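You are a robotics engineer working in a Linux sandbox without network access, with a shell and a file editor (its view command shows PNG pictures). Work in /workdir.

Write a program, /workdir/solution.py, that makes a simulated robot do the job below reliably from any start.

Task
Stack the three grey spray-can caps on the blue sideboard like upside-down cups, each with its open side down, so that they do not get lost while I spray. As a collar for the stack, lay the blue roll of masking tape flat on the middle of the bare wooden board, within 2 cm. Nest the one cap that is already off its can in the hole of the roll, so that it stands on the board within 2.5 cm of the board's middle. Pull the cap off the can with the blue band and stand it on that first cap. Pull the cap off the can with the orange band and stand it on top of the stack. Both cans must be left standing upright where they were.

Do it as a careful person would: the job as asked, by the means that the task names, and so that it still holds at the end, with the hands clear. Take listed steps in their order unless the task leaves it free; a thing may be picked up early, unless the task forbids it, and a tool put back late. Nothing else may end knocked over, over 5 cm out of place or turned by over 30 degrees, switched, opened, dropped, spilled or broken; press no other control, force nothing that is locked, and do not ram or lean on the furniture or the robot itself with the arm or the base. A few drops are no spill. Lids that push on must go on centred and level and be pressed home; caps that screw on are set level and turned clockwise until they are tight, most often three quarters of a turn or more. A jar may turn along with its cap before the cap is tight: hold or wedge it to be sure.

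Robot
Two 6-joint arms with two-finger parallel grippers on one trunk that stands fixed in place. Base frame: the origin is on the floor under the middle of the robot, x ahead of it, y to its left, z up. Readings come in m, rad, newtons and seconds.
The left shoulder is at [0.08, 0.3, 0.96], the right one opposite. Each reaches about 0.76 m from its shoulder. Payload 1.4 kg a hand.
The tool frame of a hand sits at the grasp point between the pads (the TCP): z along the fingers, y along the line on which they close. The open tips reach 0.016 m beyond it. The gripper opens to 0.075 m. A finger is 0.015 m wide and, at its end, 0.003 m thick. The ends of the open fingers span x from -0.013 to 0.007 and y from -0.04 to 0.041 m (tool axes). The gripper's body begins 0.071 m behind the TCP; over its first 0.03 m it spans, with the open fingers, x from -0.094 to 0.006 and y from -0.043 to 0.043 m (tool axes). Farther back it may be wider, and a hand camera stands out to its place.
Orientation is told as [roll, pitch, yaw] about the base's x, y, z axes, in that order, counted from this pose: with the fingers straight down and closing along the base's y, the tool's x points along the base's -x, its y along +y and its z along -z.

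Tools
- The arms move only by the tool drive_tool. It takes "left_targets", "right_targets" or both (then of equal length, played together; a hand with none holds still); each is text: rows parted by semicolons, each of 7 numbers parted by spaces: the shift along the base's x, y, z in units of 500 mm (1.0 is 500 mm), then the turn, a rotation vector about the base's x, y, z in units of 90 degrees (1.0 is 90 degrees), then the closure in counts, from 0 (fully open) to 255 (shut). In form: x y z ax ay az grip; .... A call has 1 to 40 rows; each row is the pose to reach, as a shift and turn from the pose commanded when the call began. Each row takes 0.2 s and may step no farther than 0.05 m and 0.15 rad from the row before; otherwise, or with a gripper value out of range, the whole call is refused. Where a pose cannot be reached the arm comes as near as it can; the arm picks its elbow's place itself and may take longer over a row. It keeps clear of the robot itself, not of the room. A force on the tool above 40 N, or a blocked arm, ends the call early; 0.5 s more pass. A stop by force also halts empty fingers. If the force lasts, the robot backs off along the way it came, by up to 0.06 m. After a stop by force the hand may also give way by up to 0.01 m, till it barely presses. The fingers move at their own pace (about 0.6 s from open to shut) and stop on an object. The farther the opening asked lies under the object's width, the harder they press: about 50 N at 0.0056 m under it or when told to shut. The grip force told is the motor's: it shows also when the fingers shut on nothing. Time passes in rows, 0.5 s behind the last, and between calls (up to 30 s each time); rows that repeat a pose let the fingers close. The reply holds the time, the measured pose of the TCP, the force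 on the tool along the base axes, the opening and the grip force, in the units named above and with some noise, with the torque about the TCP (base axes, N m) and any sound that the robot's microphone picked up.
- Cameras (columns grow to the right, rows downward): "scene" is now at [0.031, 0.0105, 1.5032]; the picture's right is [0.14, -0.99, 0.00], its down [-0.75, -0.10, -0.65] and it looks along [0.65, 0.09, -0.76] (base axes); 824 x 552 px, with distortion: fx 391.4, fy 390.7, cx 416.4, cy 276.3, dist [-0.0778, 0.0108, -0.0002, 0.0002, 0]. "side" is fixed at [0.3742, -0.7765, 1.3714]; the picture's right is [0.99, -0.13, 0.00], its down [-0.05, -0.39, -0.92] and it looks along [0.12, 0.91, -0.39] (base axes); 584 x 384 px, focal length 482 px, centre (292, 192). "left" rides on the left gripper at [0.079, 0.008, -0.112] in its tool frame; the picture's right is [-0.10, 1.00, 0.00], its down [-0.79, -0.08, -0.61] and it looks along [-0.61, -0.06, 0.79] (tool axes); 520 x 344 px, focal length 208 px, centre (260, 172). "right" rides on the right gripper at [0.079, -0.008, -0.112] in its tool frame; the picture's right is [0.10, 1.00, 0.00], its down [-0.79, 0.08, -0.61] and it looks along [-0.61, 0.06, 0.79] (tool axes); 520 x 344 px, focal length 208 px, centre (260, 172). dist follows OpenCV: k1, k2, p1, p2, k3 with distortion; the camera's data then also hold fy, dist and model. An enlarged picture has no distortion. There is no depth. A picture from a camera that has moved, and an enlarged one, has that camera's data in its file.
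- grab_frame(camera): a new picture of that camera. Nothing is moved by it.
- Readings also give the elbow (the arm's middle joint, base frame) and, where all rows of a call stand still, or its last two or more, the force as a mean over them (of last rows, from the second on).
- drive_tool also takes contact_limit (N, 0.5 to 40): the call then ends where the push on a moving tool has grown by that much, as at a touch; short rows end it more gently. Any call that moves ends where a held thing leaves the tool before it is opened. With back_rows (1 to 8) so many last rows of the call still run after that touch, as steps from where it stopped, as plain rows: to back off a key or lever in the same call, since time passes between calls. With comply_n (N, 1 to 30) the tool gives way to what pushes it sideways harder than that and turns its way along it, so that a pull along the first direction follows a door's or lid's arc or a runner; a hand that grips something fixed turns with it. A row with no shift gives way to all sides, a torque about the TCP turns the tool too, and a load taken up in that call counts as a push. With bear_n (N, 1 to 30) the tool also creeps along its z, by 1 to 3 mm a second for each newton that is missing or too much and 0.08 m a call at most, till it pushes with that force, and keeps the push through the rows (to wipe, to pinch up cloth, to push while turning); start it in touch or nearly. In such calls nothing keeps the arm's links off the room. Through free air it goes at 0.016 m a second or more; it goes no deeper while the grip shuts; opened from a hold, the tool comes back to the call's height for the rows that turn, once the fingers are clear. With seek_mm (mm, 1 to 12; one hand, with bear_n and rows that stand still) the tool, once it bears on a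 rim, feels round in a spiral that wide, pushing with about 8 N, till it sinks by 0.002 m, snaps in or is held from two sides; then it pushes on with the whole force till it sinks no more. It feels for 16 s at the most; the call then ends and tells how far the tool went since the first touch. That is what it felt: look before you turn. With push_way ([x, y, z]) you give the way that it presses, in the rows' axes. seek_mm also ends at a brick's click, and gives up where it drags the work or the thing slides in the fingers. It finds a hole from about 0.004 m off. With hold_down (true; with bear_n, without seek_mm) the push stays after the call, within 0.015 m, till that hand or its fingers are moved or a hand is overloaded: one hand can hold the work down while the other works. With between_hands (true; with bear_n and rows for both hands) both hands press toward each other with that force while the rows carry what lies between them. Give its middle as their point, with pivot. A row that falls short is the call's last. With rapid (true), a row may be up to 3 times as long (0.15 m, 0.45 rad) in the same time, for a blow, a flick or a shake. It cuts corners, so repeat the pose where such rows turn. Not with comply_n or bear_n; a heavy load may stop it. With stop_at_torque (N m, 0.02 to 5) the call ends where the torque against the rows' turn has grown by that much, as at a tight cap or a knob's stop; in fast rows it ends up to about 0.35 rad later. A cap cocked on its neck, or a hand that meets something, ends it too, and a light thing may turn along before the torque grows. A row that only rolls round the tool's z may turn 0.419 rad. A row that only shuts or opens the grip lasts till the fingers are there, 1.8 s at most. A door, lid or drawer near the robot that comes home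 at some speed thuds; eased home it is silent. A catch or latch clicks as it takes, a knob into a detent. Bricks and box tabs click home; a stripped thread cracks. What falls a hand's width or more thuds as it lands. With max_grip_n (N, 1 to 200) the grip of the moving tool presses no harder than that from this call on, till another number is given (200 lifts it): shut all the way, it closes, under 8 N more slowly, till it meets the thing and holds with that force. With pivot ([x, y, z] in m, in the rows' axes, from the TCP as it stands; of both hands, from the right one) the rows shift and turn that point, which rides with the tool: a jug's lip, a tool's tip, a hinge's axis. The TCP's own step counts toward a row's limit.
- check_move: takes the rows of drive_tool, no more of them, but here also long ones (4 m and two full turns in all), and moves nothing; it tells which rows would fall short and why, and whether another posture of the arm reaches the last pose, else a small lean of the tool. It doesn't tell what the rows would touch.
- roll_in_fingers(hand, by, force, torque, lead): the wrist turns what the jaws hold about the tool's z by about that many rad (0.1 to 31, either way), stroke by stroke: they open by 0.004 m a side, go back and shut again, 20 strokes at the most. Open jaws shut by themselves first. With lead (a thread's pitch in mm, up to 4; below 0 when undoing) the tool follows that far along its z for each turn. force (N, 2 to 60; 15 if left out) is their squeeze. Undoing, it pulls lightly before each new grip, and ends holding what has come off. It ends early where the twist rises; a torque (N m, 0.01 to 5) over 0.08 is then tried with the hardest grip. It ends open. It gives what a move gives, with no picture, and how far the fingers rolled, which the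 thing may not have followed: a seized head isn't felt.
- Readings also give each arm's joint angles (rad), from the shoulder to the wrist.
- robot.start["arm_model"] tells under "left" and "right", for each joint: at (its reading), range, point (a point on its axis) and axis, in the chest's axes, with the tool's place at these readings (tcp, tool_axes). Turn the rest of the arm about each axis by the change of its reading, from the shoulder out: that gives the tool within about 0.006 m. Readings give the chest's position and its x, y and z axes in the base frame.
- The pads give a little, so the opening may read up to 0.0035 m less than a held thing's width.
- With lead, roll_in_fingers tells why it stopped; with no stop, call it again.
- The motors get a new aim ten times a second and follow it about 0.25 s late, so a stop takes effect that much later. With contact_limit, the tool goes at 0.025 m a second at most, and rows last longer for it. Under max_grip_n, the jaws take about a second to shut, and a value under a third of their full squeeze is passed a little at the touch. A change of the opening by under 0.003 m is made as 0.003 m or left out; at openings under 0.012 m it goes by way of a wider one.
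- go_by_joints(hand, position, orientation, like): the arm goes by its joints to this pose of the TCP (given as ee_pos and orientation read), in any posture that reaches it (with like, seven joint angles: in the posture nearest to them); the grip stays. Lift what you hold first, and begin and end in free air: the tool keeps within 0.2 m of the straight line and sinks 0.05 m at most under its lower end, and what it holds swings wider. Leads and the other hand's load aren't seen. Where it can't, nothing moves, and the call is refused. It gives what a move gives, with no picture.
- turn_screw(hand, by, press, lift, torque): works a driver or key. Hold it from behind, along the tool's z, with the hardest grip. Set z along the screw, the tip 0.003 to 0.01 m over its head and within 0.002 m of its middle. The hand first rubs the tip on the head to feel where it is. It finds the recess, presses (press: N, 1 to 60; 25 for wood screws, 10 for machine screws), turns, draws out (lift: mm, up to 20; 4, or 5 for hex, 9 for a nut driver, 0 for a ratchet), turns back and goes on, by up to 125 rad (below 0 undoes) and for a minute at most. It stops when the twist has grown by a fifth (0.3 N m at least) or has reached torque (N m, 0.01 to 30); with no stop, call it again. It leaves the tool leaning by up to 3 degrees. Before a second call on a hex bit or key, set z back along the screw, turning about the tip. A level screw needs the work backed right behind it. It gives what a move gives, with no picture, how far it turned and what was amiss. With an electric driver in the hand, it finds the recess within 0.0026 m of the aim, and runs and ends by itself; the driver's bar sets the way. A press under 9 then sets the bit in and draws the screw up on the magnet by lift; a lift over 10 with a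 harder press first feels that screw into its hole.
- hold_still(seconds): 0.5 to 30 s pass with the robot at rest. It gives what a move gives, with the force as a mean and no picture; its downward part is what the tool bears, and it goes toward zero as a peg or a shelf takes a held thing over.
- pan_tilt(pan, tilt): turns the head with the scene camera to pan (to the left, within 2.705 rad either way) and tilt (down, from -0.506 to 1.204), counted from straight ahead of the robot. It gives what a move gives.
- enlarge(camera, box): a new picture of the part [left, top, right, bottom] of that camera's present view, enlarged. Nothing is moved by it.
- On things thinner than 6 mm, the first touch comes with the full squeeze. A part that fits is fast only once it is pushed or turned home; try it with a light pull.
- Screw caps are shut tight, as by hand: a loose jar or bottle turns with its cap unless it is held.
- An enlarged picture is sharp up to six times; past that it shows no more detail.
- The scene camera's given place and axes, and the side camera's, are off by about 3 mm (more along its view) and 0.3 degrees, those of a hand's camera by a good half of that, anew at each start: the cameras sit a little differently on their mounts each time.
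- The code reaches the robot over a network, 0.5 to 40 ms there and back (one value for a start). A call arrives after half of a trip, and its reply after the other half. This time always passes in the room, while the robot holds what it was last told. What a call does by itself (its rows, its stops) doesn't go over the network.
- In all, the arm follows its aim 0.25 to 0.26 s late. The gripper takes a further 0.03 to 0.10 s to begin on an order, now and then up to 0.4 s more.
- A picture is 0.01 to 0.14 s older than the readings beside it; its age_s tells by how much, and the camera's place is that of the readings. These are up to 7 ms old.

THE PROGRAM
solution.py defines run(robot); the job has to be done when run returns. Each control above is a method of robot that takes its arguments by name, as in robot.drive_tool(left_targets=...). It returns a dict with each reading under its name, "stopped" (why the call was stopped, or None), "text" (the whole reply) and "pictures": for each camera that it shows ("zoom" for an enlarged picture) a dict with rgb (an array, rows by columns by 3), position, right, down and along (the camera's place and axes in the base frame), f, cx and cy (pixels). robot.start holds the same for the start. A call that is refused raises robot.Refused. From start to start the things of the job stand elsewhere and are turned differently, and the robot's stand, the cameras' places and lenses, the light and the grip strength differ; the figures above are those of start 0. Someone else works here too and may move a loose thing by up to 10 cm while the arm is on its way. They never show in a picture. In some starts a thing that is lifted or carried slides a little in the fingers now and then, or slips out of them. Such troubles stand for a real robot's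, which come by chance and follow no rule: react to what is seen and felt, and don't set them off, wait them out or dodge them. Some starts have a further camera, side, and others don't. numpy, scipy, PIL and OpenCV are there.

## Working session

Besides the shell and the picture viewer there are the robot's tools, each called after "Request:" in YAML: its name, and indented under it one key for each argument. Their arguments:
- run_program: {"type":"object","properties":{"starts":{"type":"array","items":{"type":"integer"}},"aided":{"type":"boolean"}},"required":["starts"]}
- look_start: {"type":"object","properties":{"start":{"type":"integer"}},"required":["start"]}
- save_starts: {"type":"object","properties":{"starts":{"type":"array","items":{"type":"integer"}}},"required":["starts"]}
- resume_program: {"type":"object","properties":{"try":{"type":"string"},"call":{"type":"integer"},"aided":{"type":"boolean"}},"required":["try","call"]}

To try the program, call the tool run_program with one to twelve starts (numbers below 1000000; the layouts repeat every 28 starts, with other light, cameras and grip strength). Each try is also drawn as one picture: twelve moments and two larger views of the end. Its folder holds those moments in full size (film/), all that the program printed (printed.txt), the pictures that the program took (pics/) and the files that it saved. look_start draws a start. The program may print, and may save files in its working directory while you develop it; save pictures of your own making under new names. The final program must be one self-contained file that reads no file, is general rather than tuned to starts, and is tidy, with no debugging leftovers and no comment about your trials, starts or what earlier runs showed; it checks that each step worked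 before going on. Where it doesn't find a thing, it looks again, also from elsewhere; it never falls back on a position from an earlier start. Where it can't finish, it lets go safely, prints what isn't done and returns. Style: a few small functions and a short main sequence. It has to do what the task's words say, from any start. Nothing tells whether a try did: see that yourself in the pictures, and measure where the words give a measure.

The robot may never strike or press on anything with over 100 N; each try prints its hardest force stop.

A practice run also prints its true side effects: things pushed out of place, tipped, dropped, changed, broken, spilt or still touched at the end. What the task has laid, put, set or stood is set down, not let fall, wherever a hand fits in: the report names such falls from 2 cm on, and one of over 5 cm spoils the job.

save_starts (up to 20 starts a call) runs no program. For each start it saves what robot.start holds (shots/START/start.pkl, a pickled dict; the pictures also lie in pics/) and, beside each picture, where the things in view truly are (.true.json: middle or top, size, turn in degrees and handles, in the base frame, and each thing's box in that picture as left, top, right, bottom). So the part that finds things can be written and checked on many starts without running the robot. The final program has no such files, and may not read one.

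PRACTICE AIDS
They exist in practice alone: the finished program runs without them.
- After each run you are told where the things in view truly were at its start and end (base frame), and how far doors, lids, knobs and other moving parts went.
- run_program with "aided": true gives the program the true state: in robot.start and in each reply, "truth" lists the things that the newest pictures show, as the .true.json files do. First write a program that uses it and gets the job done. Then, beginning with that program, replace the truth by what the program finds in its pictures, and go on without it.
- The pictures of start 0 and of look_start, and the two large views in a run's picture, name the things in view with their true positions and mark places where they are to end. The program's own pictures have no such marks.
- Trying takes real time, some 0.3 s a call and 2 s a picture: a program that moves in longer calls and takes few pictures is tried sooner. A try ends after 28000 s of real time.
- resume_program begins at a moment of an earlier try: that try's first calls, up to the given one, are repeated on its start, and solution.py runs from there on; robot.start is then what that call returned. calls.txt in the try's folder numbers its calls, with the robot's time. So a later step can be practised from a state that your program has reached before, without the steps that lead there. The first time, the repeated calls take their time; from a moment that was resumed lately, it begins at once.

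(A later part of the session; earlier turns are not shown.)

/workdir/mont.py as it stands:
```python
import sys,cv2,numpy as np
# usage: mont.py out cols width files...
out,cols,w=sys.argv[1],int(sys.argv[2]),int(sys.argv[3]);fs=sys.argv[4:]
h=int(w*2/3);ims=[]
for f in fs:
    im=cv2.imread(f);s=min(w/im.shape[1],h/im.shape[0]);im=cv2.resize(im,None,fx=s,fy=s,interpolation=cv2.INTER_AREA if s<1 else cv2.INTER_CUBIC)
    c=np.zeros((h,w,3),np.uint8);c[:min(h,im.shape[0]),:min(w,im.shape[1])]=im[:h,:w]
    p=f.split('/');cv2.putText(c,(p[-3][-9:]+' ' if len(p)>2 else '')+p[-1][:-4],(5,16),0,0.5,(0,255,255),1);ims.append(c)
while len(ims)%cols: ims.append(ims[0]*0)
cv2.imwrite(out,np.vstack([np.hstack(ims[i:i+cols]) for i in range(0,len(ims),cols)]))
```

View /tmp/ends.png

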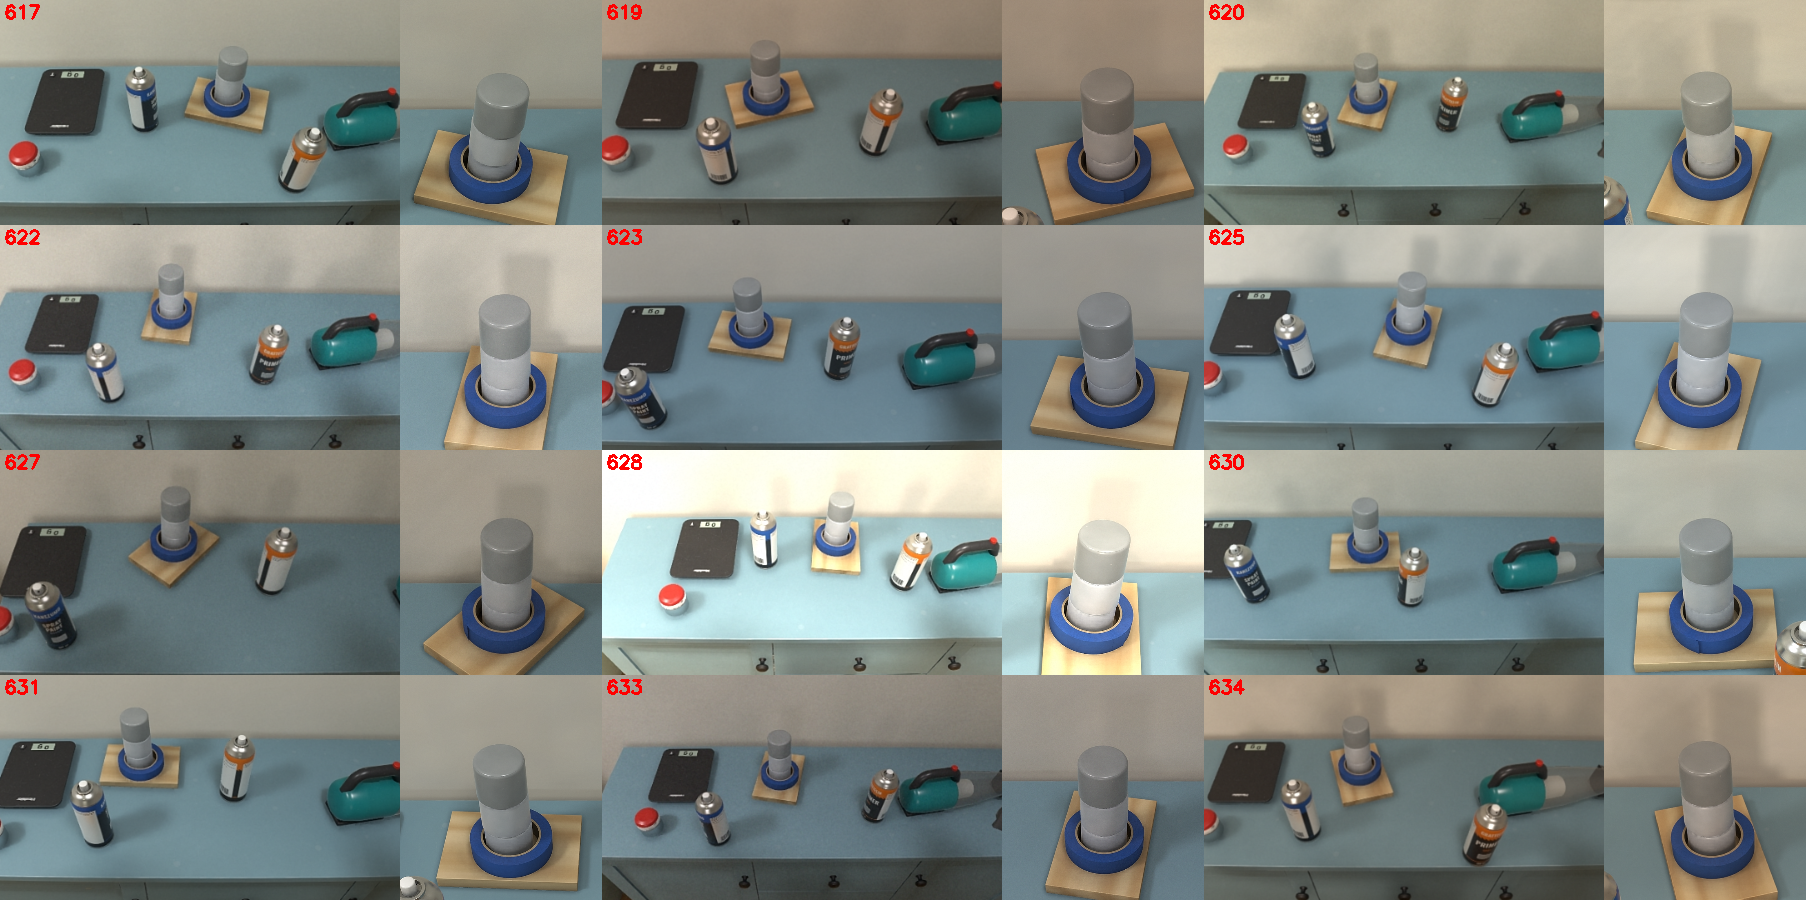

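View /workdir/runs/067_start617/film.png

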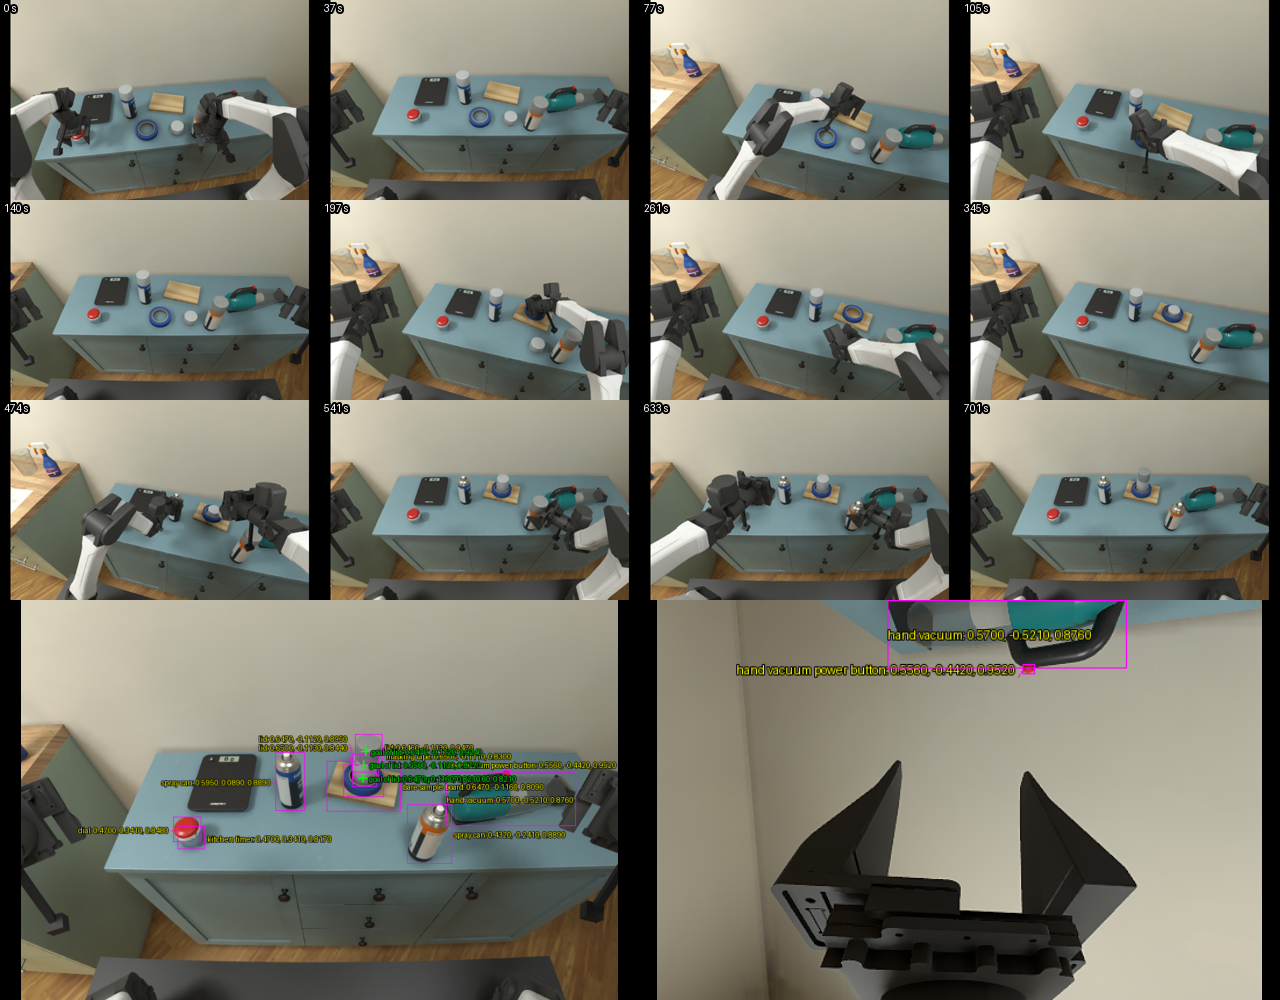

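```bash
cd /workdir && cat parts/c_survey.py
```

```text
# ---------------------------------------------------------------- finding the things

# Colours as log(red / green) and log(blue / green) beyond those of the sideboard's top, and their spread.
COLOURS = {"top": (0, 0, 0.07), "grey": (0.18, -0.05, 0.06), "wood": (0.34, -0.36, 0.1),
           "blue": (-0.17, 0.45, 0.2), "orange": (0.75, -0.9, 0.3)}
ALONG_TOP = [[1, 0, 0], [0, 1, 0]]
SLIDING = [0.01, 0.01, 0.001, 1e-6, 1e-6, 1e-6]
TURNING = [0.01, 0.01, 0.001, 1e-6, 1e-6, 0.15]
TILTING = [0.01, 0.01, 0.001, 0.15, 0.15, 1e-6]
FREE = [0.02, 0.02, 0.02, 0.06, 0.06, 0.06]
STEADY = [0.02, 0.02, 0.02, 0.005, 0.005, 1e-6]
UNTURNED = [0.02, 0.02, 0.02, 1e-6, 1e-6, 1e-6]


def colour_maps(view):
    log = np.log(cv2.GaussianBlur(view.rgb.astype(np.float32), (0, 0), 0.7) + 4)
    tone = np.dstack([log[..., 0] - log[..., 1], log[..., 2] - log[..., 1], log[..., 1]])
    middle = lattice(ALONG_TOP, [0.12, 0.3], [0.01, 0.01]) + [0.55, 0, TABLE]
    tone -= np.median(view.read(tone, view.project(middle)), 0)
    maps = {name: np.exp(-0.5 * (norm(tone[..., :2] - np.float32([a, b])) / spread) ** 2)
            for name, (a, b, spread) in COLOURS.items()}
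    maps["grey"] *= tone[..., 2] > -0.55
    maps["vivid"] = np.float32(abs(tone[..., 0] - COLOURS["grey"][0]) > 0.45)
    return maps


def front(radius, heights):
    """Points on the side of a round thing that faces the robot."""
    return np.vstack([ring(radius, z, 12)[4:9] for z in heights])


def rectangle(half, height):
    share = np.linspace(-1, 1, 5)
    return np.array([[*(half * corner), height] for s in share for corner in ((s, 1), (s, -1), (1, s), (-1, s))])


def probes_for(name):
    """Where a thing shows a colour, and where it does not: (points, colour, shown)."""
    if name == "board":
        return [(rectangle(BOARD_HALF - 0.008, BOARD_H), "wood", True),
                (rectangle(BOARD_HALF + 0.025, BOARD_H), "wood", False)]
    if name == "tape":
        return [(ring(0.049, TAPE_H, 16), "blue", True), (ring(0.025, TAPE_H, 8), "blue", False),
                (ring(0.08, TAPE_H, 12), "blue", False)]
    if name == "cap":
        return [(np.vstack([ring(0.024, CAP_H, 8), front(CAP_R, [0.012, 0.03])]), "grey", True),
                (ring(0.065, CAP_H / 2, 12), "grey", False)]
    return [(front(CAP_R, [CAN_RIM - 0.006]), name, True), (front(CAP_R, [CAN_RIM + 0.012]), name, False),
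            (front(0.028, [0.01, 0.05, 0.09]), "top", False), (front(0.05, [0]), "top", True)]


def is_propped(thing):
    return thing.R[2, 2] < np.cos(0.1)


def is_upturned(view, cap):
    """A cap that stands the wrong way up shows its inside, which is unevenly lit and darker than its wall."""
    top = cap.apply(lathe([(radius, CAP_H) for radius in (0.008, 0.016, 0.023)]))
    if view.shows(top).mean() < 0.5:
        return False
    dark, middle, bright = view.lightness(top[view.shows(top)], [10, 50, 90])
    return middle < 0.9 * view.lightness(cap.apply(front(CAP_R, [0.03, 0.04]))) and bright - dark > 0.15 * middle


class World:
    """What the head camera has shown of the things on the sideboard."""

    def __init__(self, robot):
        self.robot = robot
        self.board = self.tape = self.front = None
        self.cans, self.capped, self.loose, self.stack, self.clutter, self.lost = {}, {}, {}, [], [], []
        self.homes, self.lay_bys, self.searched, self.has_bearings, self.attempt = {}, {}, set(), False, 0

    def glance(self):
        """A new picture of the whole top; the head turns elsewhere after each setback."""
        pan, tilt = [(0, 0.9), (0.25, 0.8), (-0.25, 1.0)][self.attempt % 3]
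        self.robot.pan_tilt(pan=pan, tilt=tilt)
        self.view = View(self.robot.grab_frame(camera="scene"))
        self.maps = colour_maps(self.view)
        self.unexplained = (self.maps["top"] < 0.1).astype(np.uint8)

    def close_up(self, shape, pose):
        pixels = self.view.project(pose.apply(shape.hull))
        width = max(1.5 * np.ptp(pixels[:, 0]), 2.2 * np.ptp(pixels[:, 1]), 190)
        half = np.minimum([width / 2, width / 3], self.view.size / 2)
        middle = np.clip((pixels.min(0) + pixels.max(0)) / 2, half, self.view.size - half)
        box = [int(v) for v in np.r_[middle - half, middle + half]]
        return View(self.robot.enlarge(camera="scene", box=box))

    def share(self, colour, points):
        """How much of a set of points shows a colour."""
        return self.view.read(self.maps[colour], self.view.project(points)).mean(-1)

    def ground(self, places):
        """The given places, set on the sideboard or on the board."""
        places = flat(places) + TABLE * UP
        if self.board is not None:
            on_board = (abs((places - self.board.p) @ self.board.R)[..., :2] < BOARD_HALF).all(-1)
            places = places + on_board[..., None] * BOARD_H * UP
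        return places

    def candidates(self, name, count=4):
        """The poses at which the picture's colours suit a thing best."""
        step, yaws = (0.01, np.arange(0, np.pi, 0.13)) if name == "board" else (0.005, [0])
        places = lattice(ALONG_TOP, [0.26, 0.55], [step, step]) + [0.55, 0, TABLE]
        places = places if name == "board" else self.ground(places)
        score = np.ones((len(places), len(yaws)))
        for i, yaw in enumerate(yaws):
            for points, colour, shown in probes_for(name):
                share = self.share(colour, places[:, None] + points @ turn(yaw * UP).T)
                score[:, i] *= share if shown else 1 - share
        for _ in range(count):
            i, j = np.unravel_index(score.argmax(), score.shape)
            if score[i, j] < 0.12:
                return
            score[norm(places - places[i]) < 0.04] = 0
            yield Pose(places[i], turn(yaws[j] * UP))

    def can_shape(self, name):
        return CAN if self.capped[name] else BARE_CAN

    def bodies(self):
        known = [(TAPE, self.tape)] if self.tape else []
        known += [(self.can_shape(name), can) for name, can in self.cans.items()]
        return known + [(CAP, cap) for cap in self.stack] + [(shape, cap) for cap, shape in self.loose.items()]

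    def remove(self, thing):
        """Notes that a hand has taken up the roll or a cap."""
        self.loose.pop(thing, None)
        self.stack = [cap for cap in self.stack if cap is not thing]
        self.tape = None if thing is self.tape else self.tape

    def screen(self, view, shape, pose):
        """Leaves out of a view what other things hide of a thing."""
        for other, place in self.bodies():
            apart = shape is BOARD or norm(flat(place.p - pose.p)) > 0.025
            if apart or (shape.collar is None and (shape is TAPE) != (other is TAPE)):
                view.screen_by(other, place)

    def measure(self, shape, guess, doubt=SLIDING, view=None):
        """Fits a thing in an enlarged picture; its lowest point stays at the height guessed."""
        view = view or self.close_up(shape, guess)
        view.screens = []
        self.screen(view, shape, guess)
        pose, match = fit(view, shape, guess, doubt, lattice(ALONG_TOP, [0.026, 0.02], [0.001, 0.001]))
        ray = pose.p + shape.middle - view.camera.p
        return pose + ray * (shape.bottom(guess) - shape.bottom(pose)) / ray[2], match

    def erase(self, shape, pose):
        """Takes the colours of a thing that is accounted for out of the search."""
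        rest = 1 - self.view.silhouette(pose.apply(shape.hull))
        for colour in ("grey", "blue", "orange"):
            self.maps[colour] *= rest
        self.unexplained &= rest

    def find_board(self):
        for guess in [self.board] * bool(self.board) + list(self.candidates("board")):
            view, fits = self.close_up(BOARD, guess), []
            for yaw in (0, 0.07, -0.07, 0.14, -0.14):
                fits.append(self.measure(BOARD, guess * Pose(R=turn(yaw * UP)), TURNING, view))
                if fits[-1][1] > 0.8:
                    break
            board, match = best_fit(fits)
            if match > 0.6:
                self.board = board
                return
        self.lost.append("the board")

    def find_tape(self):
        """The roll lies flat or, if it has fallen on an edge, propped on that."""
        for guess in list(self.candidates("tape")) + [self.tape] * bool(self.tape):
            view = self.close_up(TAPE, guess)
            fits = [self.measure(TAPE, guess, view=view)]
            if fits[0][1] < 0.8 and not self.stack:
                for lean in ring(0.22, 0, 6):
                    propped = Pose(flat(guess.p) + (TABLE + TAPE_R * norm(lean)) * UP, turn(lean))
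                    tape, match = self.measure(TAPE, propped, TILTING, view)
                    fits.append((tape, match - 0.12 if is_propped(tape) else 0))
            tape, match = best_fit(fits)
            if match > 0.55:
                self.tape = tape
                return self.find_stack()
        self.lost.append("the roll")

    def find_can(self, name):
        self.cans.pop(name, None)
        for guess in self.candidates(name):
            view = self.close_up(CAN, guess)
            can, match = self.measure(CAN_BODY, guess, view=view)
            if match > 0.5:
                cap, match = self.measure(CAP, can + CAN_RIM * UP, view=view)
                self.capped[name] = match > 0.6
                self.cans[name] = cap + -CAN_RIM * UP if self.capped[name] else can
                return self.erase(self.can_shape(name), can)
        self.lost.append(f"the can with the {name} band")

    def find_stack(self):
        """The caps that stand in the roll, from the lowest up; only the top cap shows its whole outline."""
        self.stack, best = [], 0
        view = self.close_up(CAN, self.tape)
        tops = [self.measure(CAP_TOP, self.tape + level * CAP_H * UP, view=view) for level in range(3)]
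        for level, (top, match) in enumerate(tops):
            grey = self.share("grey", top.apply(ring(0.015, CAP_H, 12)))
            centred = norm(flat(top.p - self.tape.p)) < 0.012 + 0.008 * level
            if centred and grey > 0.15 and match > max(0.42 if level else 0.72, best - 0.1):
                self.stack, best = [top + below * CAP_H * UP for below in range(-level, 1)], match
        self.erase(TAPE, self.tape)
        for cap in self.stack:
            self.erase(CAP, cap)
        self.loose = {self.stack.pop(): UPTURNED} if self.stack and is_upturned(view, self.stack[-1]) else {}

    def lacks_cap(self):
        return len(self.stack) + len(self.loose) + sum(self.capped.values()) < 3

    def measure_cap(self, guess):
        """A loose cap's pose, match and shape: it stands either way up or, after a fall, lies on its side."""
        view = self.close_up(CAP, guess)
        cap, match = self.measure(CAP, guess, view=view)
        fits = [(cap, match, UPTURNED if is_upturned(view, cap) else CAP)]
        for yaw in np.arange(0, 2 * np.pi, np.pi / 12) if match < 0.85 else []:
            cap, match = self.measure(LYING, guess * Pose(R=turn(yaw * UP)), TURNING, view)
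            fits.append((cap, match - 0.15 if match > 0.8 else 0, LYING))
        return best_fit(fits)

    def find_loose(self):
        """The caps that are neither stacked nor on a can."""
        for guess in self.candidates("cap") if self.lacks_cap() else []:
            cap, match, shape = self.measure_cap(guess)
            if match > 0.55 and self.share("vivid", cap.apply(ring(0.015, CAP_H, 12))) < 0.3:
                self.loose[cap] = shape
                self.erase(shape, cap)
                return self.find_loose()

    def find_clutter(self):
        """Posts for whatever else is there: coloured things as high as the picture allows, plain patches flat."""
        self.erase(BOARD, self.board)
        self.front = min(thing.p[0] for thing in [self.tape, *self.loose, *self.cans.values()])
        places = lattice(ALONG_TOP, [0.24, 0.54], [0.03, 0.03]) + [0.54, 0, TABLE]
        places = places[(places[:, 0] > self.front - 0.03) & (places[:, 0] < self.board.p[0])]
        column = np.arange(0.005, 0.17, 0.015)[:, None] * UP
        solid = cv2.morphologyEx(self.unexplained, cv2.MORPH_OPEN, np.ones((5, 5), np.uint8))
        pixels = self.view.project(places[:, None] + column)
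        filled = np.cumprod(self.view.read(solid, pixels), 1)
        vivid = (filled * self.view.read(self.maps["vivid"], pixels)).max(1) > 0.5
        heights = np.where(vivid, 0.015 * filled.sum(1), 0.02 * filled[:, 0])
        self.clutter = [(*place[:2], 0.02, TABLE + height) for place, height in zip(places, heights) if height > 0]

    def survey(self):
        """Finds all things anew, and notes which are lost."""
        self.glance()
        self.lost = []
        self.find_board()
        self.find_tape()
        self.find_can("orange")
        self.find_can("blue")
        self.find_loose()
        if not self.lost and self.front is None:
            self.find_clutter()

    def is_bare(self, places):
        """Whether the picture shows nothing but the sideboard's top round these places."""
        around = places[:, None] + lathe([(0.03, 0), (0.065, 0)])
        return self.view.read(self.maps["top"], self.view.project(around)).min(1) > 0.1

    def posts(self, without=()):
        """All things as upright cylinders (x, y, radius, top), but for those that stand at the given poses."""
        posts = [shape.post(pose.p)[0] for shape, pose in self.bodies()
                 if not any(norm(pose.p - other.p) < 1e-6 for other in without)]
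        tiles = self.board.apply(lattice(ALONG_TOP, [0.06, 0.03], [0.06, 0.03]))
        return np.array(posts + [(*tile[:2], 0.042, TABLE + BOARD_H) for tile in tiles] + self.clutter)
```

```bash
cd /workdir && cat parts/b_vision.py; ls runs/067_start617/pics | grep -E "scene.png" | tr '\n' ' '; grep pan_tilt runs/067_start617/calls.txt | tr '\n' ';'
```

```text
# ---------------------------------------------------------------- seeing

class Shape:
    """A convex body over its foot, with circles round its side (belts) and on its ends (mouths), or a set of wires.

    Only what lies between the heights shown counts; collar is where the roll lies round or under a cap."""

    def __init__(self, hull, belts=(), mouths=(), wires=(), shown=(-1, 1), collar=None):
        self.hull, self.belts, self.mouths, self.wires = hull, belts, mouths, wires
        self.shown, self.collar = shown, collar
        self.radius, self.height = norm(hull[:, :2]).max(), hull[:, 2].max()
        self.middle = np.clip(shown, 0, self.height).mean() * UP

    def post(self, foot):
        """The body as an upright cylinder: x, y, radius and top."""
        return np.array([[*foot[:2], self.radius, foot[2] + self.height]])

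    def bottom(self, pose):
        return pose.apply(self.hull)[:, 2].min()

    def hides(self, points, eye):
        """Which points lie in or behind the body, taken as a round post; all are counted from its foot."""
        rays = points - eye
        enter = np.maximum((self.height - eye[2]) / np.minimum(rays[:, 2:], -1e-6), 0)
        nearest = np.clip(-dot(flat(rays), eye) / dot(flat(rays), rays), enter, 1)
        return (enter[:, 0] < 1) & (norm(flat(eye + nearest * rays)) < self.radius + 0.002)


def tipped(quarters):
    """A cap's own frame, counted from the spot that it rests on, after quarter turns that tip its top toward x."""
    R = turn(np.array([0, quarters * np.pi / 2, 0]))
    pose = Pose(-flat(R @ CAP.middle), R)
    return pose + -CAP.bottom(pose) * UP


CAP_PROFILE = [(0.0327, 0)] + [(0.0276 + 0.0046 * np.cos(a), CAP_H - 0.0046 * (1 - np.sin(a)))
                               for a in np.radians([0, 30, 60, 90])]
CAP = Shape(lathe(CAP_PROFILE))
CAPS = [CAP] + [Shape(pose.apply(CAP.hull), mouths=[(0.0318, pose * Pose(R=FLIP))]) for pose in map(tipped, (1, 2, 3))]
UPTURNED, LYING = CAPS[2:]
CAP_TOP = Shape(CAP.hull, shown=(0.012, 1))
CAN = Shape(lathe([(0.0325, 0)] + [(r, z + CAN_RIM) for r, z in CAP_PROFILE]), belts=[(0.0327, CAN_RIM)])
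BARE_CAN = Shape(lathe([(0.0325, 0), (0.0325, CAN_RIM), (0.008, CAN_H)]))
CAN_BODY = Shape(CAN.hull, shown=(-1, CAN_RIM - 0.004))
CAN_TOP = Shape(CAN.hull, CAN.belts, shown=(CAN_RIM - 0.01, 1))
BARE_TOP = Shape(lathe([(0.0325, 0), (0.0325, CAN_RIM)]), shown=(CAN_RIM - 0.05, 1))
CANS = (CAN, BARE_CAN)
TAPE = Shape(lathe([(TAPE_R, 0), (TAPE_R, TAPE_H)]), mouths=[(0.041, Pose(TAPE_H * UP))])
BOARD = Shape(np.array([[*(BOARD_HALF * (x, y)), z] for x in (-1, 1) for y in (-1, 1) for z in (0, BOARD_H)]))
FINGER_EDGES = [[(-0.0371, 0, -0.03), (-0.0135, 0, 0.006)], [(0.0075, 0.0019, 0.013), (0.0075, 0.0053, -0.006)],
                [(0.0075, 0.0077, -0.016), (0.0075, 0.0178, -0.04)]]
FINGER_WIRES = [np.add(edge, [0, OPEN / 2, 0]) * [1, way, 1] for edge in FINGER_EDGES for way in (-1, 1)]
FINGERS = Shape(np.vstack(FINGER_WIRES), wires=FINGER_WIRES)


class View:
    """A picture with its camera; moved is a known correction of the camera's place."""

    def __init__(self, reply, moved=Pose()):
        picture, = reply["pictures"].values()
        axes = np.array([picture["right"], picture["down"], picture["along"]], float).T
        self.camera = moved * Pose(picture["position"], axes)
        self.f = np.array([picture["f"], picture.get("fy", picture["f"])])
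        self.centre = np.array([picture["cx"], picture["cy"]])
        self.dist = picture.get("dist", np.zeros(5))
        self.rgb = np.asarray(picture["rgb"])
        self.size = np.array(self.rgb.shape[1::-1])
        lab = cv2.cvtColor(self.rgb.astype(np.float32) / 255, cv2.COLOR_RGB2Lab)
        self.lab = cv2.GaussianBlur(lab * np.float32([1, 2, 2]), (0, 0), 1.0)
        self.screens = []

    def project(self, points):
        d = (points - self.camera.p) @ self.camera.R
        q = np.clip(d[..., :2] / np.maximum(d[..., 2:], 0.01), -4, 4)
        r2 = np.minimum(dot(q, q), 2.5)
        return q * (1 + self.dist[0] * r2 + self.dist[1] * r2 ** 2) * self.f + self.centre

    def read(self, image, pixels):
        """Values of an image of this view's size at any array of pixels."""
        at = (pixels - 0.5).astype(np.float32).reshape(-1, pixels.shape[-2], 2)
        values = np.concatenate([cv2.remap(image, at[i:i + 30000], None, cv2.INTER_LINEAR,
                                           borderMode=cv2.BORDER_REPLICATE) for i in range(0, len(at), 30000)])
        return values.reshape(pixels.shape[:-1] + image.shape[2:])

    def lightness(self, points, percentiles=50):
        return np.percentile(self.read(self.lab, self.project(points))[:, 0], percentiles)

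    def silhouette(self, points, grow=2):
        mask = np.zeros(self.rgb.shape[:2], np.uint8)
        cv2.fillConvexPoly(mask, cv2.convexHull(self.project(points).astype(np.int32)), 1)
        return cv2.dilate(mask, np.ones((2 * grow + 1,) * 2, np.uint8))

    def screen(self, corners, covers=lambda points: True):
        """Notes a convex body that hides what it overlaps in the picture."""
        mask = self.silhouette(corners)
        self.screens.append(lambda points: (self.read(mask, self.project(points)) > 0) & covers(points))

    def screen_by(self, shape, pose):
        """Notes an upright round thing, which hides what lies in it or behind it."""
        self.screens.append(lambda points: shape.hides(points - pose.p, self.camera.p - pose.p))

    def shows(self, points):
        pixels = self.project(points)
        seen = ((pixels > 4) & (pixels < self.size - 4)).all(-1)
        for hides in self.screens:
            seen &= ~hides(points)
        return seen

    def grain(self):
        """The direction of edges as cosine and sine of twice the angle; short where there is no edge."""
        gx, gy = (cv2.Sobel(self.lab, -1, *order) / 8 for order in ((1, 0), (0, 1)))
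        xx, yy, xy = (cv2.GaussianBlur((a * b).sum(2), (0, 0), 0.8) for a, b in ((gx, gx), (gy, gy), (gx, gy)))
        return np.dstack([xx - yy, 2 * xy]) / (xx + yy + 1.0)[..., None]


def resample(view, pose, loop, step):
    """Evenly spaced points on a closed line of a body, with the line's normals in the picture."""
    loop = np.vstack([loop, loop[:1]])
    pixels = view.project(pose.apply(loop))
    length = np.r_[0, np.cumsum(norm(np.diff(pixels, axis=0)) + 1e-9)]
    at = np.arange(step / 2, length[-1], step)
    i = np.searchsorted(length, at) - 1
    depth = np.maximum((pose.apply(loop) - view.camera.p) @ view.camera.R[:, 2], 0.01)
    a, b = (length[i + 1] - at) / depth[i], (at - length[i]) / depth[i + 1]
    points = (a[:, None] * loop[i] + b[:, None] * loop[i + 1]) / (a + b)[:, None]
    return points, unit(pixels[i + 1] - pixels[i])[:, ::-1] * [1, -1]


def outline(view, shape, pose, step=3):
    """The points of a body at which the view should show an edge, and the edge's normals."""
    eye = pose.inverse().apply(view.camera.p[None])[0]
    order = cv2.convexHull(view.project(pose.apply(shape.hull)).astype(np.float32), returnPoints=False)[:, 0]
    parts = [resample(view, pose, loop, step) for loop in shape.wires or [shape.hull[order]]]
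    parts += [resample(view, pose, end.apply(ring(r, 0)), step) for r, end in shape.mouths
              if (eye - end.p) @ end.R[:, 2] > 0.01]
    for r, z in shape.belts:
        points, normals = resample(view, pose, ring(r, z), step)
        near = points[:, :2] @ eye[:2] > 1.5 * r * r
        parts.append((points[near], normals[near]))
    points, normals = (np.vstack(part) for part in zip(*parts))
    seen = view.shows(pose.apply(points)) & (points[:, 2] > shape.shown[0]) & (points[:, 2] < shape.shown[1])
    if shape.collar is None:
        return points[seen], normals[seen]
    seen &= ~TAPE.hides(points - shape.collar, eye - shape.collar)
    more, more_normals = outline(view, TAPE, pose * Pose(shape.collar), step)
    clear = ~shape.hides(more + shape.collar, eye)
    return np.vstack([points[seen], more[clear] + shape.collar]), np.vstack([normals[seen], more_normals[clear]])


def doubled(normals):
    return np.c_[normals[:, 0] ** 2 - normals[:, 1] ** 2, 2 * normals[:, 0] * normals[:, 1]]


def find_edges(view, pixels, normals, reach):
    """How far along each normal the best edge lies, and how strong it is."""
    s = np.arange(-reach - 1, reach + 1.01, 0.5)
    colours = view.read(view.lab, pixels[:, None] + s[:, None] * normals[:, None])
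    slope, s = norm(colours[:, 4:] - colours[:, :-4]), s[2:-2]
    peak = np.zeros_like(slope)
    peak[:, 1:-1] = (slope[:, 1:-1] >= slope[:, :-2]) & (slope[:, 1:-1] >= slope[:, 2:])
    worth = peak * slope / (slope + 4) * np.exp(-(s / reach) ** 2)
    k, i = np.clip(worth.argmax(1), 1, len(s) - 2), np.arange(len(pixels))
    a, b, c = slope[i, k - 1], slope[i, k], slope[i, k + 1]
    return s[k] + 0.25 * np.clip((a - c) / np.minimum(a - 2 * b + c, -1e-6), -2, 2), b * peak[i, k]


def nudge(shape, pose, change):
    """The pose after a shift and a turn about the body's middle."""
    R = turn(change[3:]) @ pose.R
    return Pose(pose.p + change[:3] + (pose.R - R) @ shape.middle, R)


def refine(view, shape, guess, doubt, shift):
    """Draws the shifted outline onto the nearest edges; doubt is how unsure each of the six freedoms is."""
    change = np.r_[shift, 0, 0, 0] / doubt
    for reach in (6, 5, 4, 3, 3, 2, 2):
        points, normals = outline(view, shape, nudge(shape, guess, change * doubt))
        if len(points) < 20:
            break

        def along_normals(x):
            return dot(view.project(nudge(shape, guess, x * doubt).apply(points)), normals)[:, 0]

        pixels = view.project(nudge(shape, guess, change * doubt).apply(points))
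        gaps, strength = find_edges(view, pixels, normals, reach)
        J = np.array([(along_normals(change + 0.01 * e) - along_normals(change)) / 0.01 for e in np.eye(6)]).T
        step = np.zeros(6)
        for _ in range(4):
            weight = strength ** 2 / (strength ** 2 + 6) / (1 + ((gaps - J @ step) / (reach / 4)) ** 2)
            step = np.linalg.solve(J.T @ (J * weight[:, None]) + np.eye(6), J.T @ (weight * gaps) - change)
        change += step
    return nudge(shape, guess, change * doubt)


def agreement(view, shape, pose, grain):
    """The share of the outline that lies on edges of the right direction."""
    points, normals = outline(view, shape, pose)
    if len(points) < 30:
        return 0.0
    pixels = view.project(pose.apply(points))
    gaps, strength = find_edges(view, pixels, normals, 3)
    parallel = dot(view.read(grain, pixels), doubled(normals))[:, 0]
    return np.mean((abs(gaps) < 1.2) & (strength > 1.5) & (parallel > 0.25))


def fit(view, shape, guess, doubt, shifts=np.zeros((1, 3))):
    """The pose of a body near a guess and how well it agrees with the picture; shifts are tried first."""
    def worth(result):
        return result[1] - 4 * norm(result[0].p - guess.p)

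    grain = view.grain()
    points, normals = outline(view, shape, guess, step=6)
    if len(points) < 15:
        return guess, 0.0
    points = guess.apply(points).astype(np.float32)
    score = np.concatenate([(view.read(grain, view.project(points + some[:, None])) * doubled(normals)).sum((1, 2))
                            for some in np.array_split(shifts, len(shifts) // 3000 + 1)])
    score = score / len(points) - 2 * norm(shifts)
    found = []
    for _ in range(4):
        shift = shifts[score.argmax()]
        score[norm(shifts - shift) < 0.006] = -np.inf
        pose = refine(view, shape, guess, np.array(doubt), shift)
        found.append((pose, agreement(view, shape, pose, grain)))
        if worth(found[-1]) > 0.85 or np.isinf(score).all():
            break
    return max(found, key=worth)


def best_fit(fits):
    return max(fits, key=lambda result: result[1])


def lattice(axes, spans, steps):
    """Shifts within a span each way along the given axes."""
    grid = np.meshgrid(*[np.arange(-round(span / step), round(span / step) + 1) * step
                         for span, step in zip(spans, steps)])
    return np.stack(grid, -1).reshape(-1, len(spans)) @ np.array(axes, float)

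000_scene.png 006_scene.png 029_scene.png 064_scene.png 073_scene.png 089_scene.png 143_scene.png 157_scene.png 239_scene.png 251_scene.png 411_scene.png 583_scene.png 4 5.4 s pan_tilt;22 48.1 s pan_tilt;48 118.0 s pan_tilt;56 125.8 s pan_tilt;68 162.4 s pan_tilt;118 217.4 s pan_tilt;130 247.7 s pan_tilt;208 318.7 s pan_tilt;219 345.1 s pan_tilt;372 513.9 s pan_tilt;539 695.5 s pan_tilt;
```

```bash
cd /workdir && ls runs/067_start617/pics | head -100 | tr '\n' ' '; cat runs/067_start617/pics/007_*.json | head -30; cat t46.py | head -60; cat dev2.py
```

```text
000_left.json 000_left.png 000_right.json 000_right.png 000_scene.json 000_scene.png 000_side.json 000_side.png 002_left.json 002_left.png 003_right.json 003_right.png 006_scene.json 006_scene.png 007_zoom.json 007_zoom.png 008_zoom.json 008_zoom.png 009_zoom.json 009_zoom.png 010_zoom.json 010_zoom.png 012_zoom.json 012_zoom.png 013_zoom.json 013_zoom.png 014_zoom.json 014_zoom.png 015_zoom.json 015_zoom.png 016_zoom.json 016_zoom.png 017_zoom.json 017_zoom.png 018_zoom.json 018_zoom.png 020_zoom.json 020_zoom.png 022_zoom.json 022_zoom.png 026_left.json 026_left.png 027_right.json 027_right.png 029_scene.json 029_scene.png 030_zoom.json 030_zoom.png 031_zoom.json 031_zoom.png 032_zoom.json 032_zoom.png 033_zoom.json 033_zoom.png 034_zoom.json 034_zoom.png 036_zoom.json 036_zoom.png 039_left.json 039_left.png 041_left.json 041_left.png 044_left.json 044_left.png 047_left.json 047_left.png 052_right.json 052_right.png 055_right.json 055_right.png 058_right.json 058_right.png 060_right.json 060_right.png 064_scene.json 064_scene.png 065_zoom.json 065_zoom.png 066_zoom.json 066_zoom.png 067_zoom.json 067_zoom.png 068_zoom.json 068_zoom.png 069_zoom.json 069_zoom.png 070_zoom.json 070_zoom.png 073_scene.json 073_scene.png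 074_zoom.json 074_zoom.png 075_zoom.json 075_zoom.png 076_zoom.json 076_zoom.png 077_zoom.json 077_zoom.png 078_zoom.json 078_zoom.png {"position": [0.0295, 0.0001, 1.5001], "right": [0.0005, -1.0, 0.0], "down": [-0.7832, -0.0004, -0.6218], "along": [0.6218, 0.0003, -0.7832], "f": 1910.5, "cx": 165.4, "cy": 354.3, "age_s": 0.044}from t35 import *
for f,px,top in [('runs/061_start3/pics/200_left.png',(219,103),(200,50)),('runs/061_start3/pics/208_right.png',(368,142),(340,70)),('runs/061_start8/pics/182_left.png',(248,65),(225,40)),('runs/061_start8/pics/190_right.png',(384,138),(340,70)),('runs/061_start0/pics/101_right.png',(376,94),(340,50)),('runs/061_start0/pics/095_left.png',(132,110),(130,70)),('runs/061_start19/pics/094_left.png',(142,112),(220,60))]:
    v=View(pic(f))
    log = np.log(cv2.GaussianBlur(v.rgb.astype(np.float32), (0, 0), 0.7) + 4)
    tone = np.dstack([log[..., 0] - log[..., 1], log[..., 2] - log[..., 1], log[..., 1]])
    middle = lattice(ALONG_TOP, [0.12, 0.3], [0.01, 0.01]) + [0.55, 0, TABLE]
    m=np.median(v.read(tone, v.project(middle)), 0)
    at=lambda p:tone[p[1]-3:p[1]+4,p[0]-3:p[0]+4].mean((0,1))
    print(f[9:],'cap',at(px)-m,'top',at(top)-m,'ref',m)
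import pickle,sys,time
import numpy as np
np.set_printoptions(precision=4,suppress=True,linewidth=200)
def load(*names):
    g={}
    for n in names: exec(compile(open(f'/workdir/parts/{n}.py').read(),n,'exec'),g)
    return g
def overlay(g,view,items,sc=1.5):
    import cv2
    im=cv2.resize(view.rgb[:,:,::-1].copy(),None,fx=sc,fy=sc,interpolation=cv2.INTER_CUBIC)
    for shape,pose,col in items:
        pts,n=g['outline'](view,shape,pose,5)
        if not len(pts): continue
        for u in view.project(pose.apply(pts)): cv2.circle(im,(int((u[0]*sc-.5)*16),int((u[1]*sc-.5)*16)),14,col,-1,cv2.LINE_AA,4)
    return im
```

```bash
cd /workdir && P=runs/067_start617/pics; python3 mont.py /tmp/m.png 2 824 $P/006_scene.png $P/029_scene.png $P/064_scene.png $P/073_scene.png $P/143_scene.png $P/157_scene.png
```

```text
(no output)
```

View /tmp/m.png

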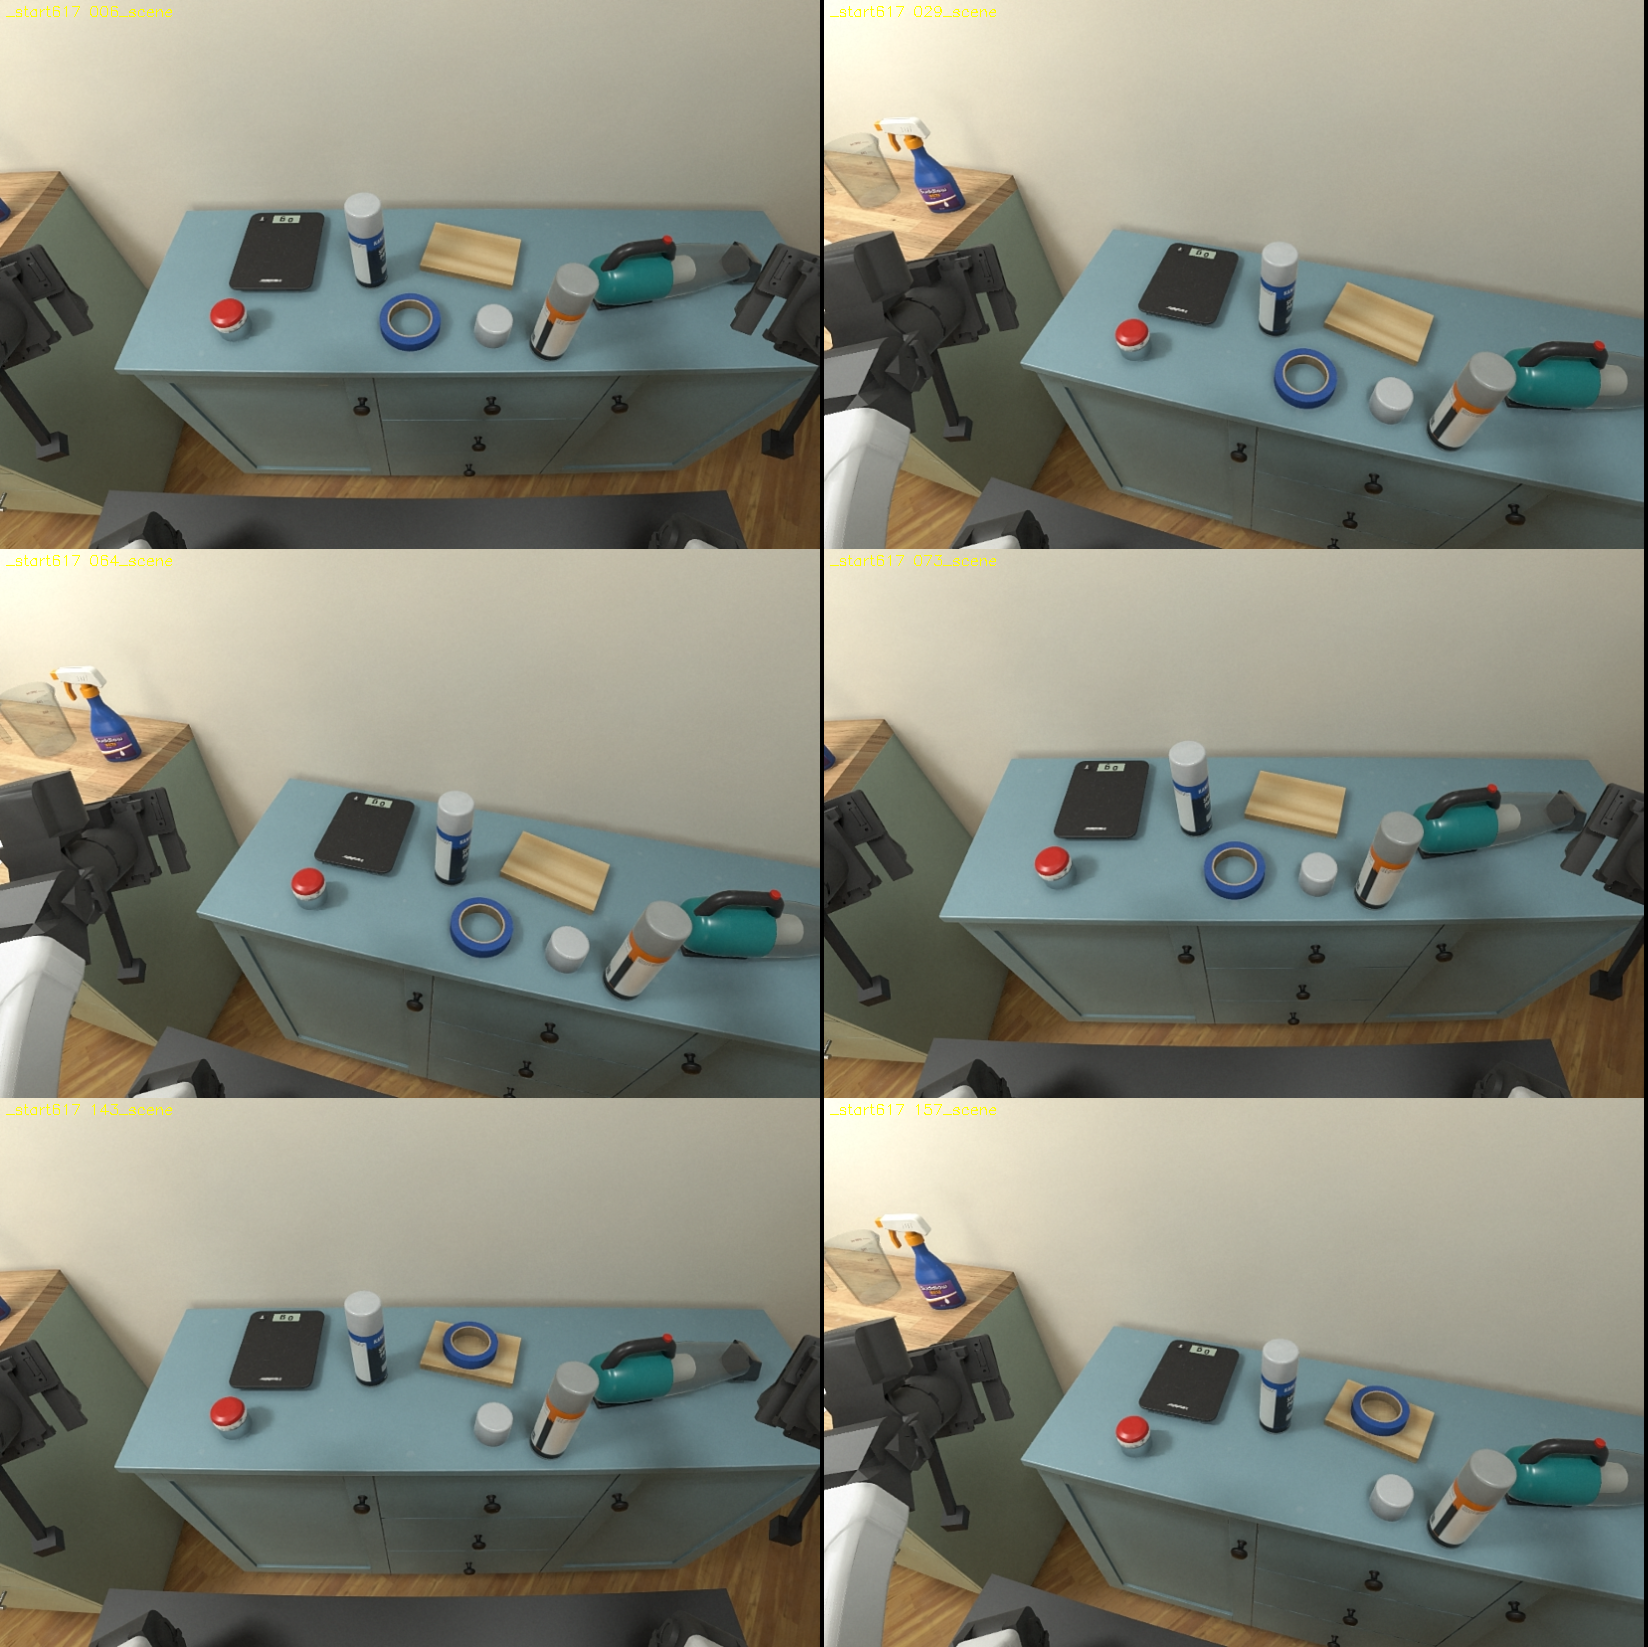

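```bash
cd /workdir && cat t35.py | head -40; ls shots | wc -l; ls shots/0 shots/0/pics 2>/dev/null; cat parts/a_geo.py | head -30
```

```text
import json,cv2,numpy as np,sys,glob,pickle
from dev2 import *
from multiprocessing import Pool
cv2.setNumThreads(1)
g=load('a_geo','b_vision','c_survey','d_arm','e_plan','f_job');globals().update(g)
def pic(f):
    p=json.load(open(f[:-3]+'json'));p['rgb']=cv2.imread(f)[:,:,::-1].copy();return {'pictures':{'x':p}}
class Fake:
    def pan_tilt(s,**k):pass
    def grab_frame(s,**k):return s.scene
    def enlarge(s,camera,box):
        v=View(s.scene);c=(np.array(box[:2])+box[2:])/2
        def off(z):
            z=z['pictures']['x'];ax=np.array([z['right'],z['down'],z['along']]);h,w=z['rgb'].shape[:2]
            return norm(v.project(z['position']+np.array([(w/2-z['cx'])/z['f'],(h/2-z['cy'])/z['f'],1])@ax)-c)
        return min(s.zooms,key=off)
def job(d):
    z=sorted(glob.glob(d+'/pics/*.png'),key=lambda f:int(f.split('/')[-1].split('_')[0]));r=Fake();w=World(r);out=[]
    for i,f in enumerate(z):
        if 'scene' not in f or '/000_' in f: continue
        r.scene=pic(f);r.zooms=[]
        for h in z[i+1:]:
            if 'zoom' not in h:break
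            r.zooms.append(pic(h))
        try:w.survey()
        except Trouble:continue
        if w.lost: continue
        for kind,c in [('loose',c) for c in w.loose]+[('top%d'%len(w.stack),c) for c in w.stack[-1:]]:
            v=w.close_up(CAP,c)
            px=v.project(c.apply(CAP.hull));a,b=px.min(0).astype(int)-8,px.max(0).astype(int)+8
            L=lambda pts:v.read(v.lab,v.project(c.apply(pts)))[:,0]
            out.append(dict(run=d[5:],pic=f.split('/')[-1][:3],kind=kind,crop=v.rgb[max(a[1],0):b[1],max(a[0],0):b[0]].copy(),
                top=L(np.vstack([ring(r_,CAP_H,24) for r_ in(0.008,0.016,0.023)])),side=L(front(CAP_R,[0.03,0.035,0.04])),
                line=L(np.array([[x,0,CAP_H] for x in np.linspace(-.03,.03,21)]))))
    return out
if __name__=='__main__':
    with Pool(2,maxtasksperchild=1) as p: R=sum(p.map(job,sorted(sum([glob.glob('runs/%s_*'%r) for r in sys.argv[1:]],[])),1),[])
    pickle.dump(R,open('/tmp/capfeat.pkl','wb'));print(len(R))
40
shots/0:
pics
start.pkl

shots/0/pics:
000_left.json
000_left.png
000_left.true.json
000_right.json
000_right.png
000_right.true.json
000_scene.json
000_scene.png
000_scene.true.json
000_side.json
000_side.png
000_side.true.json
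from contextlib import suppress
from itertools import product

import cv2
import numpy as np
from scipy.spatial.transform import Rotation

UP = np.array([0.0, 0.0, 1.0])
FLIP = np.diag([-1.0, 1, -1])
TABLE = 0.80
CAP_R, CAP_H = 0.033, 0.0512
CAN_RIM, CAN_H = 0.1474, 0.179
TAPE_R, TAPE_H = 0.056, 0.025
BOARD_HALF, BOARD_H = np.array([0.095, 0.065]), 0.018
OPEN = 0.075


class Trouble(Exception):
    """A step did not go as planned."""


# ---------------------------------------------------------------- geometry

def norm(v):
    return np.linalg.norm(v, axis=-1)


def unit(v):
    return v / np.maximum(norm(v), 1e-9)[..., None]
```

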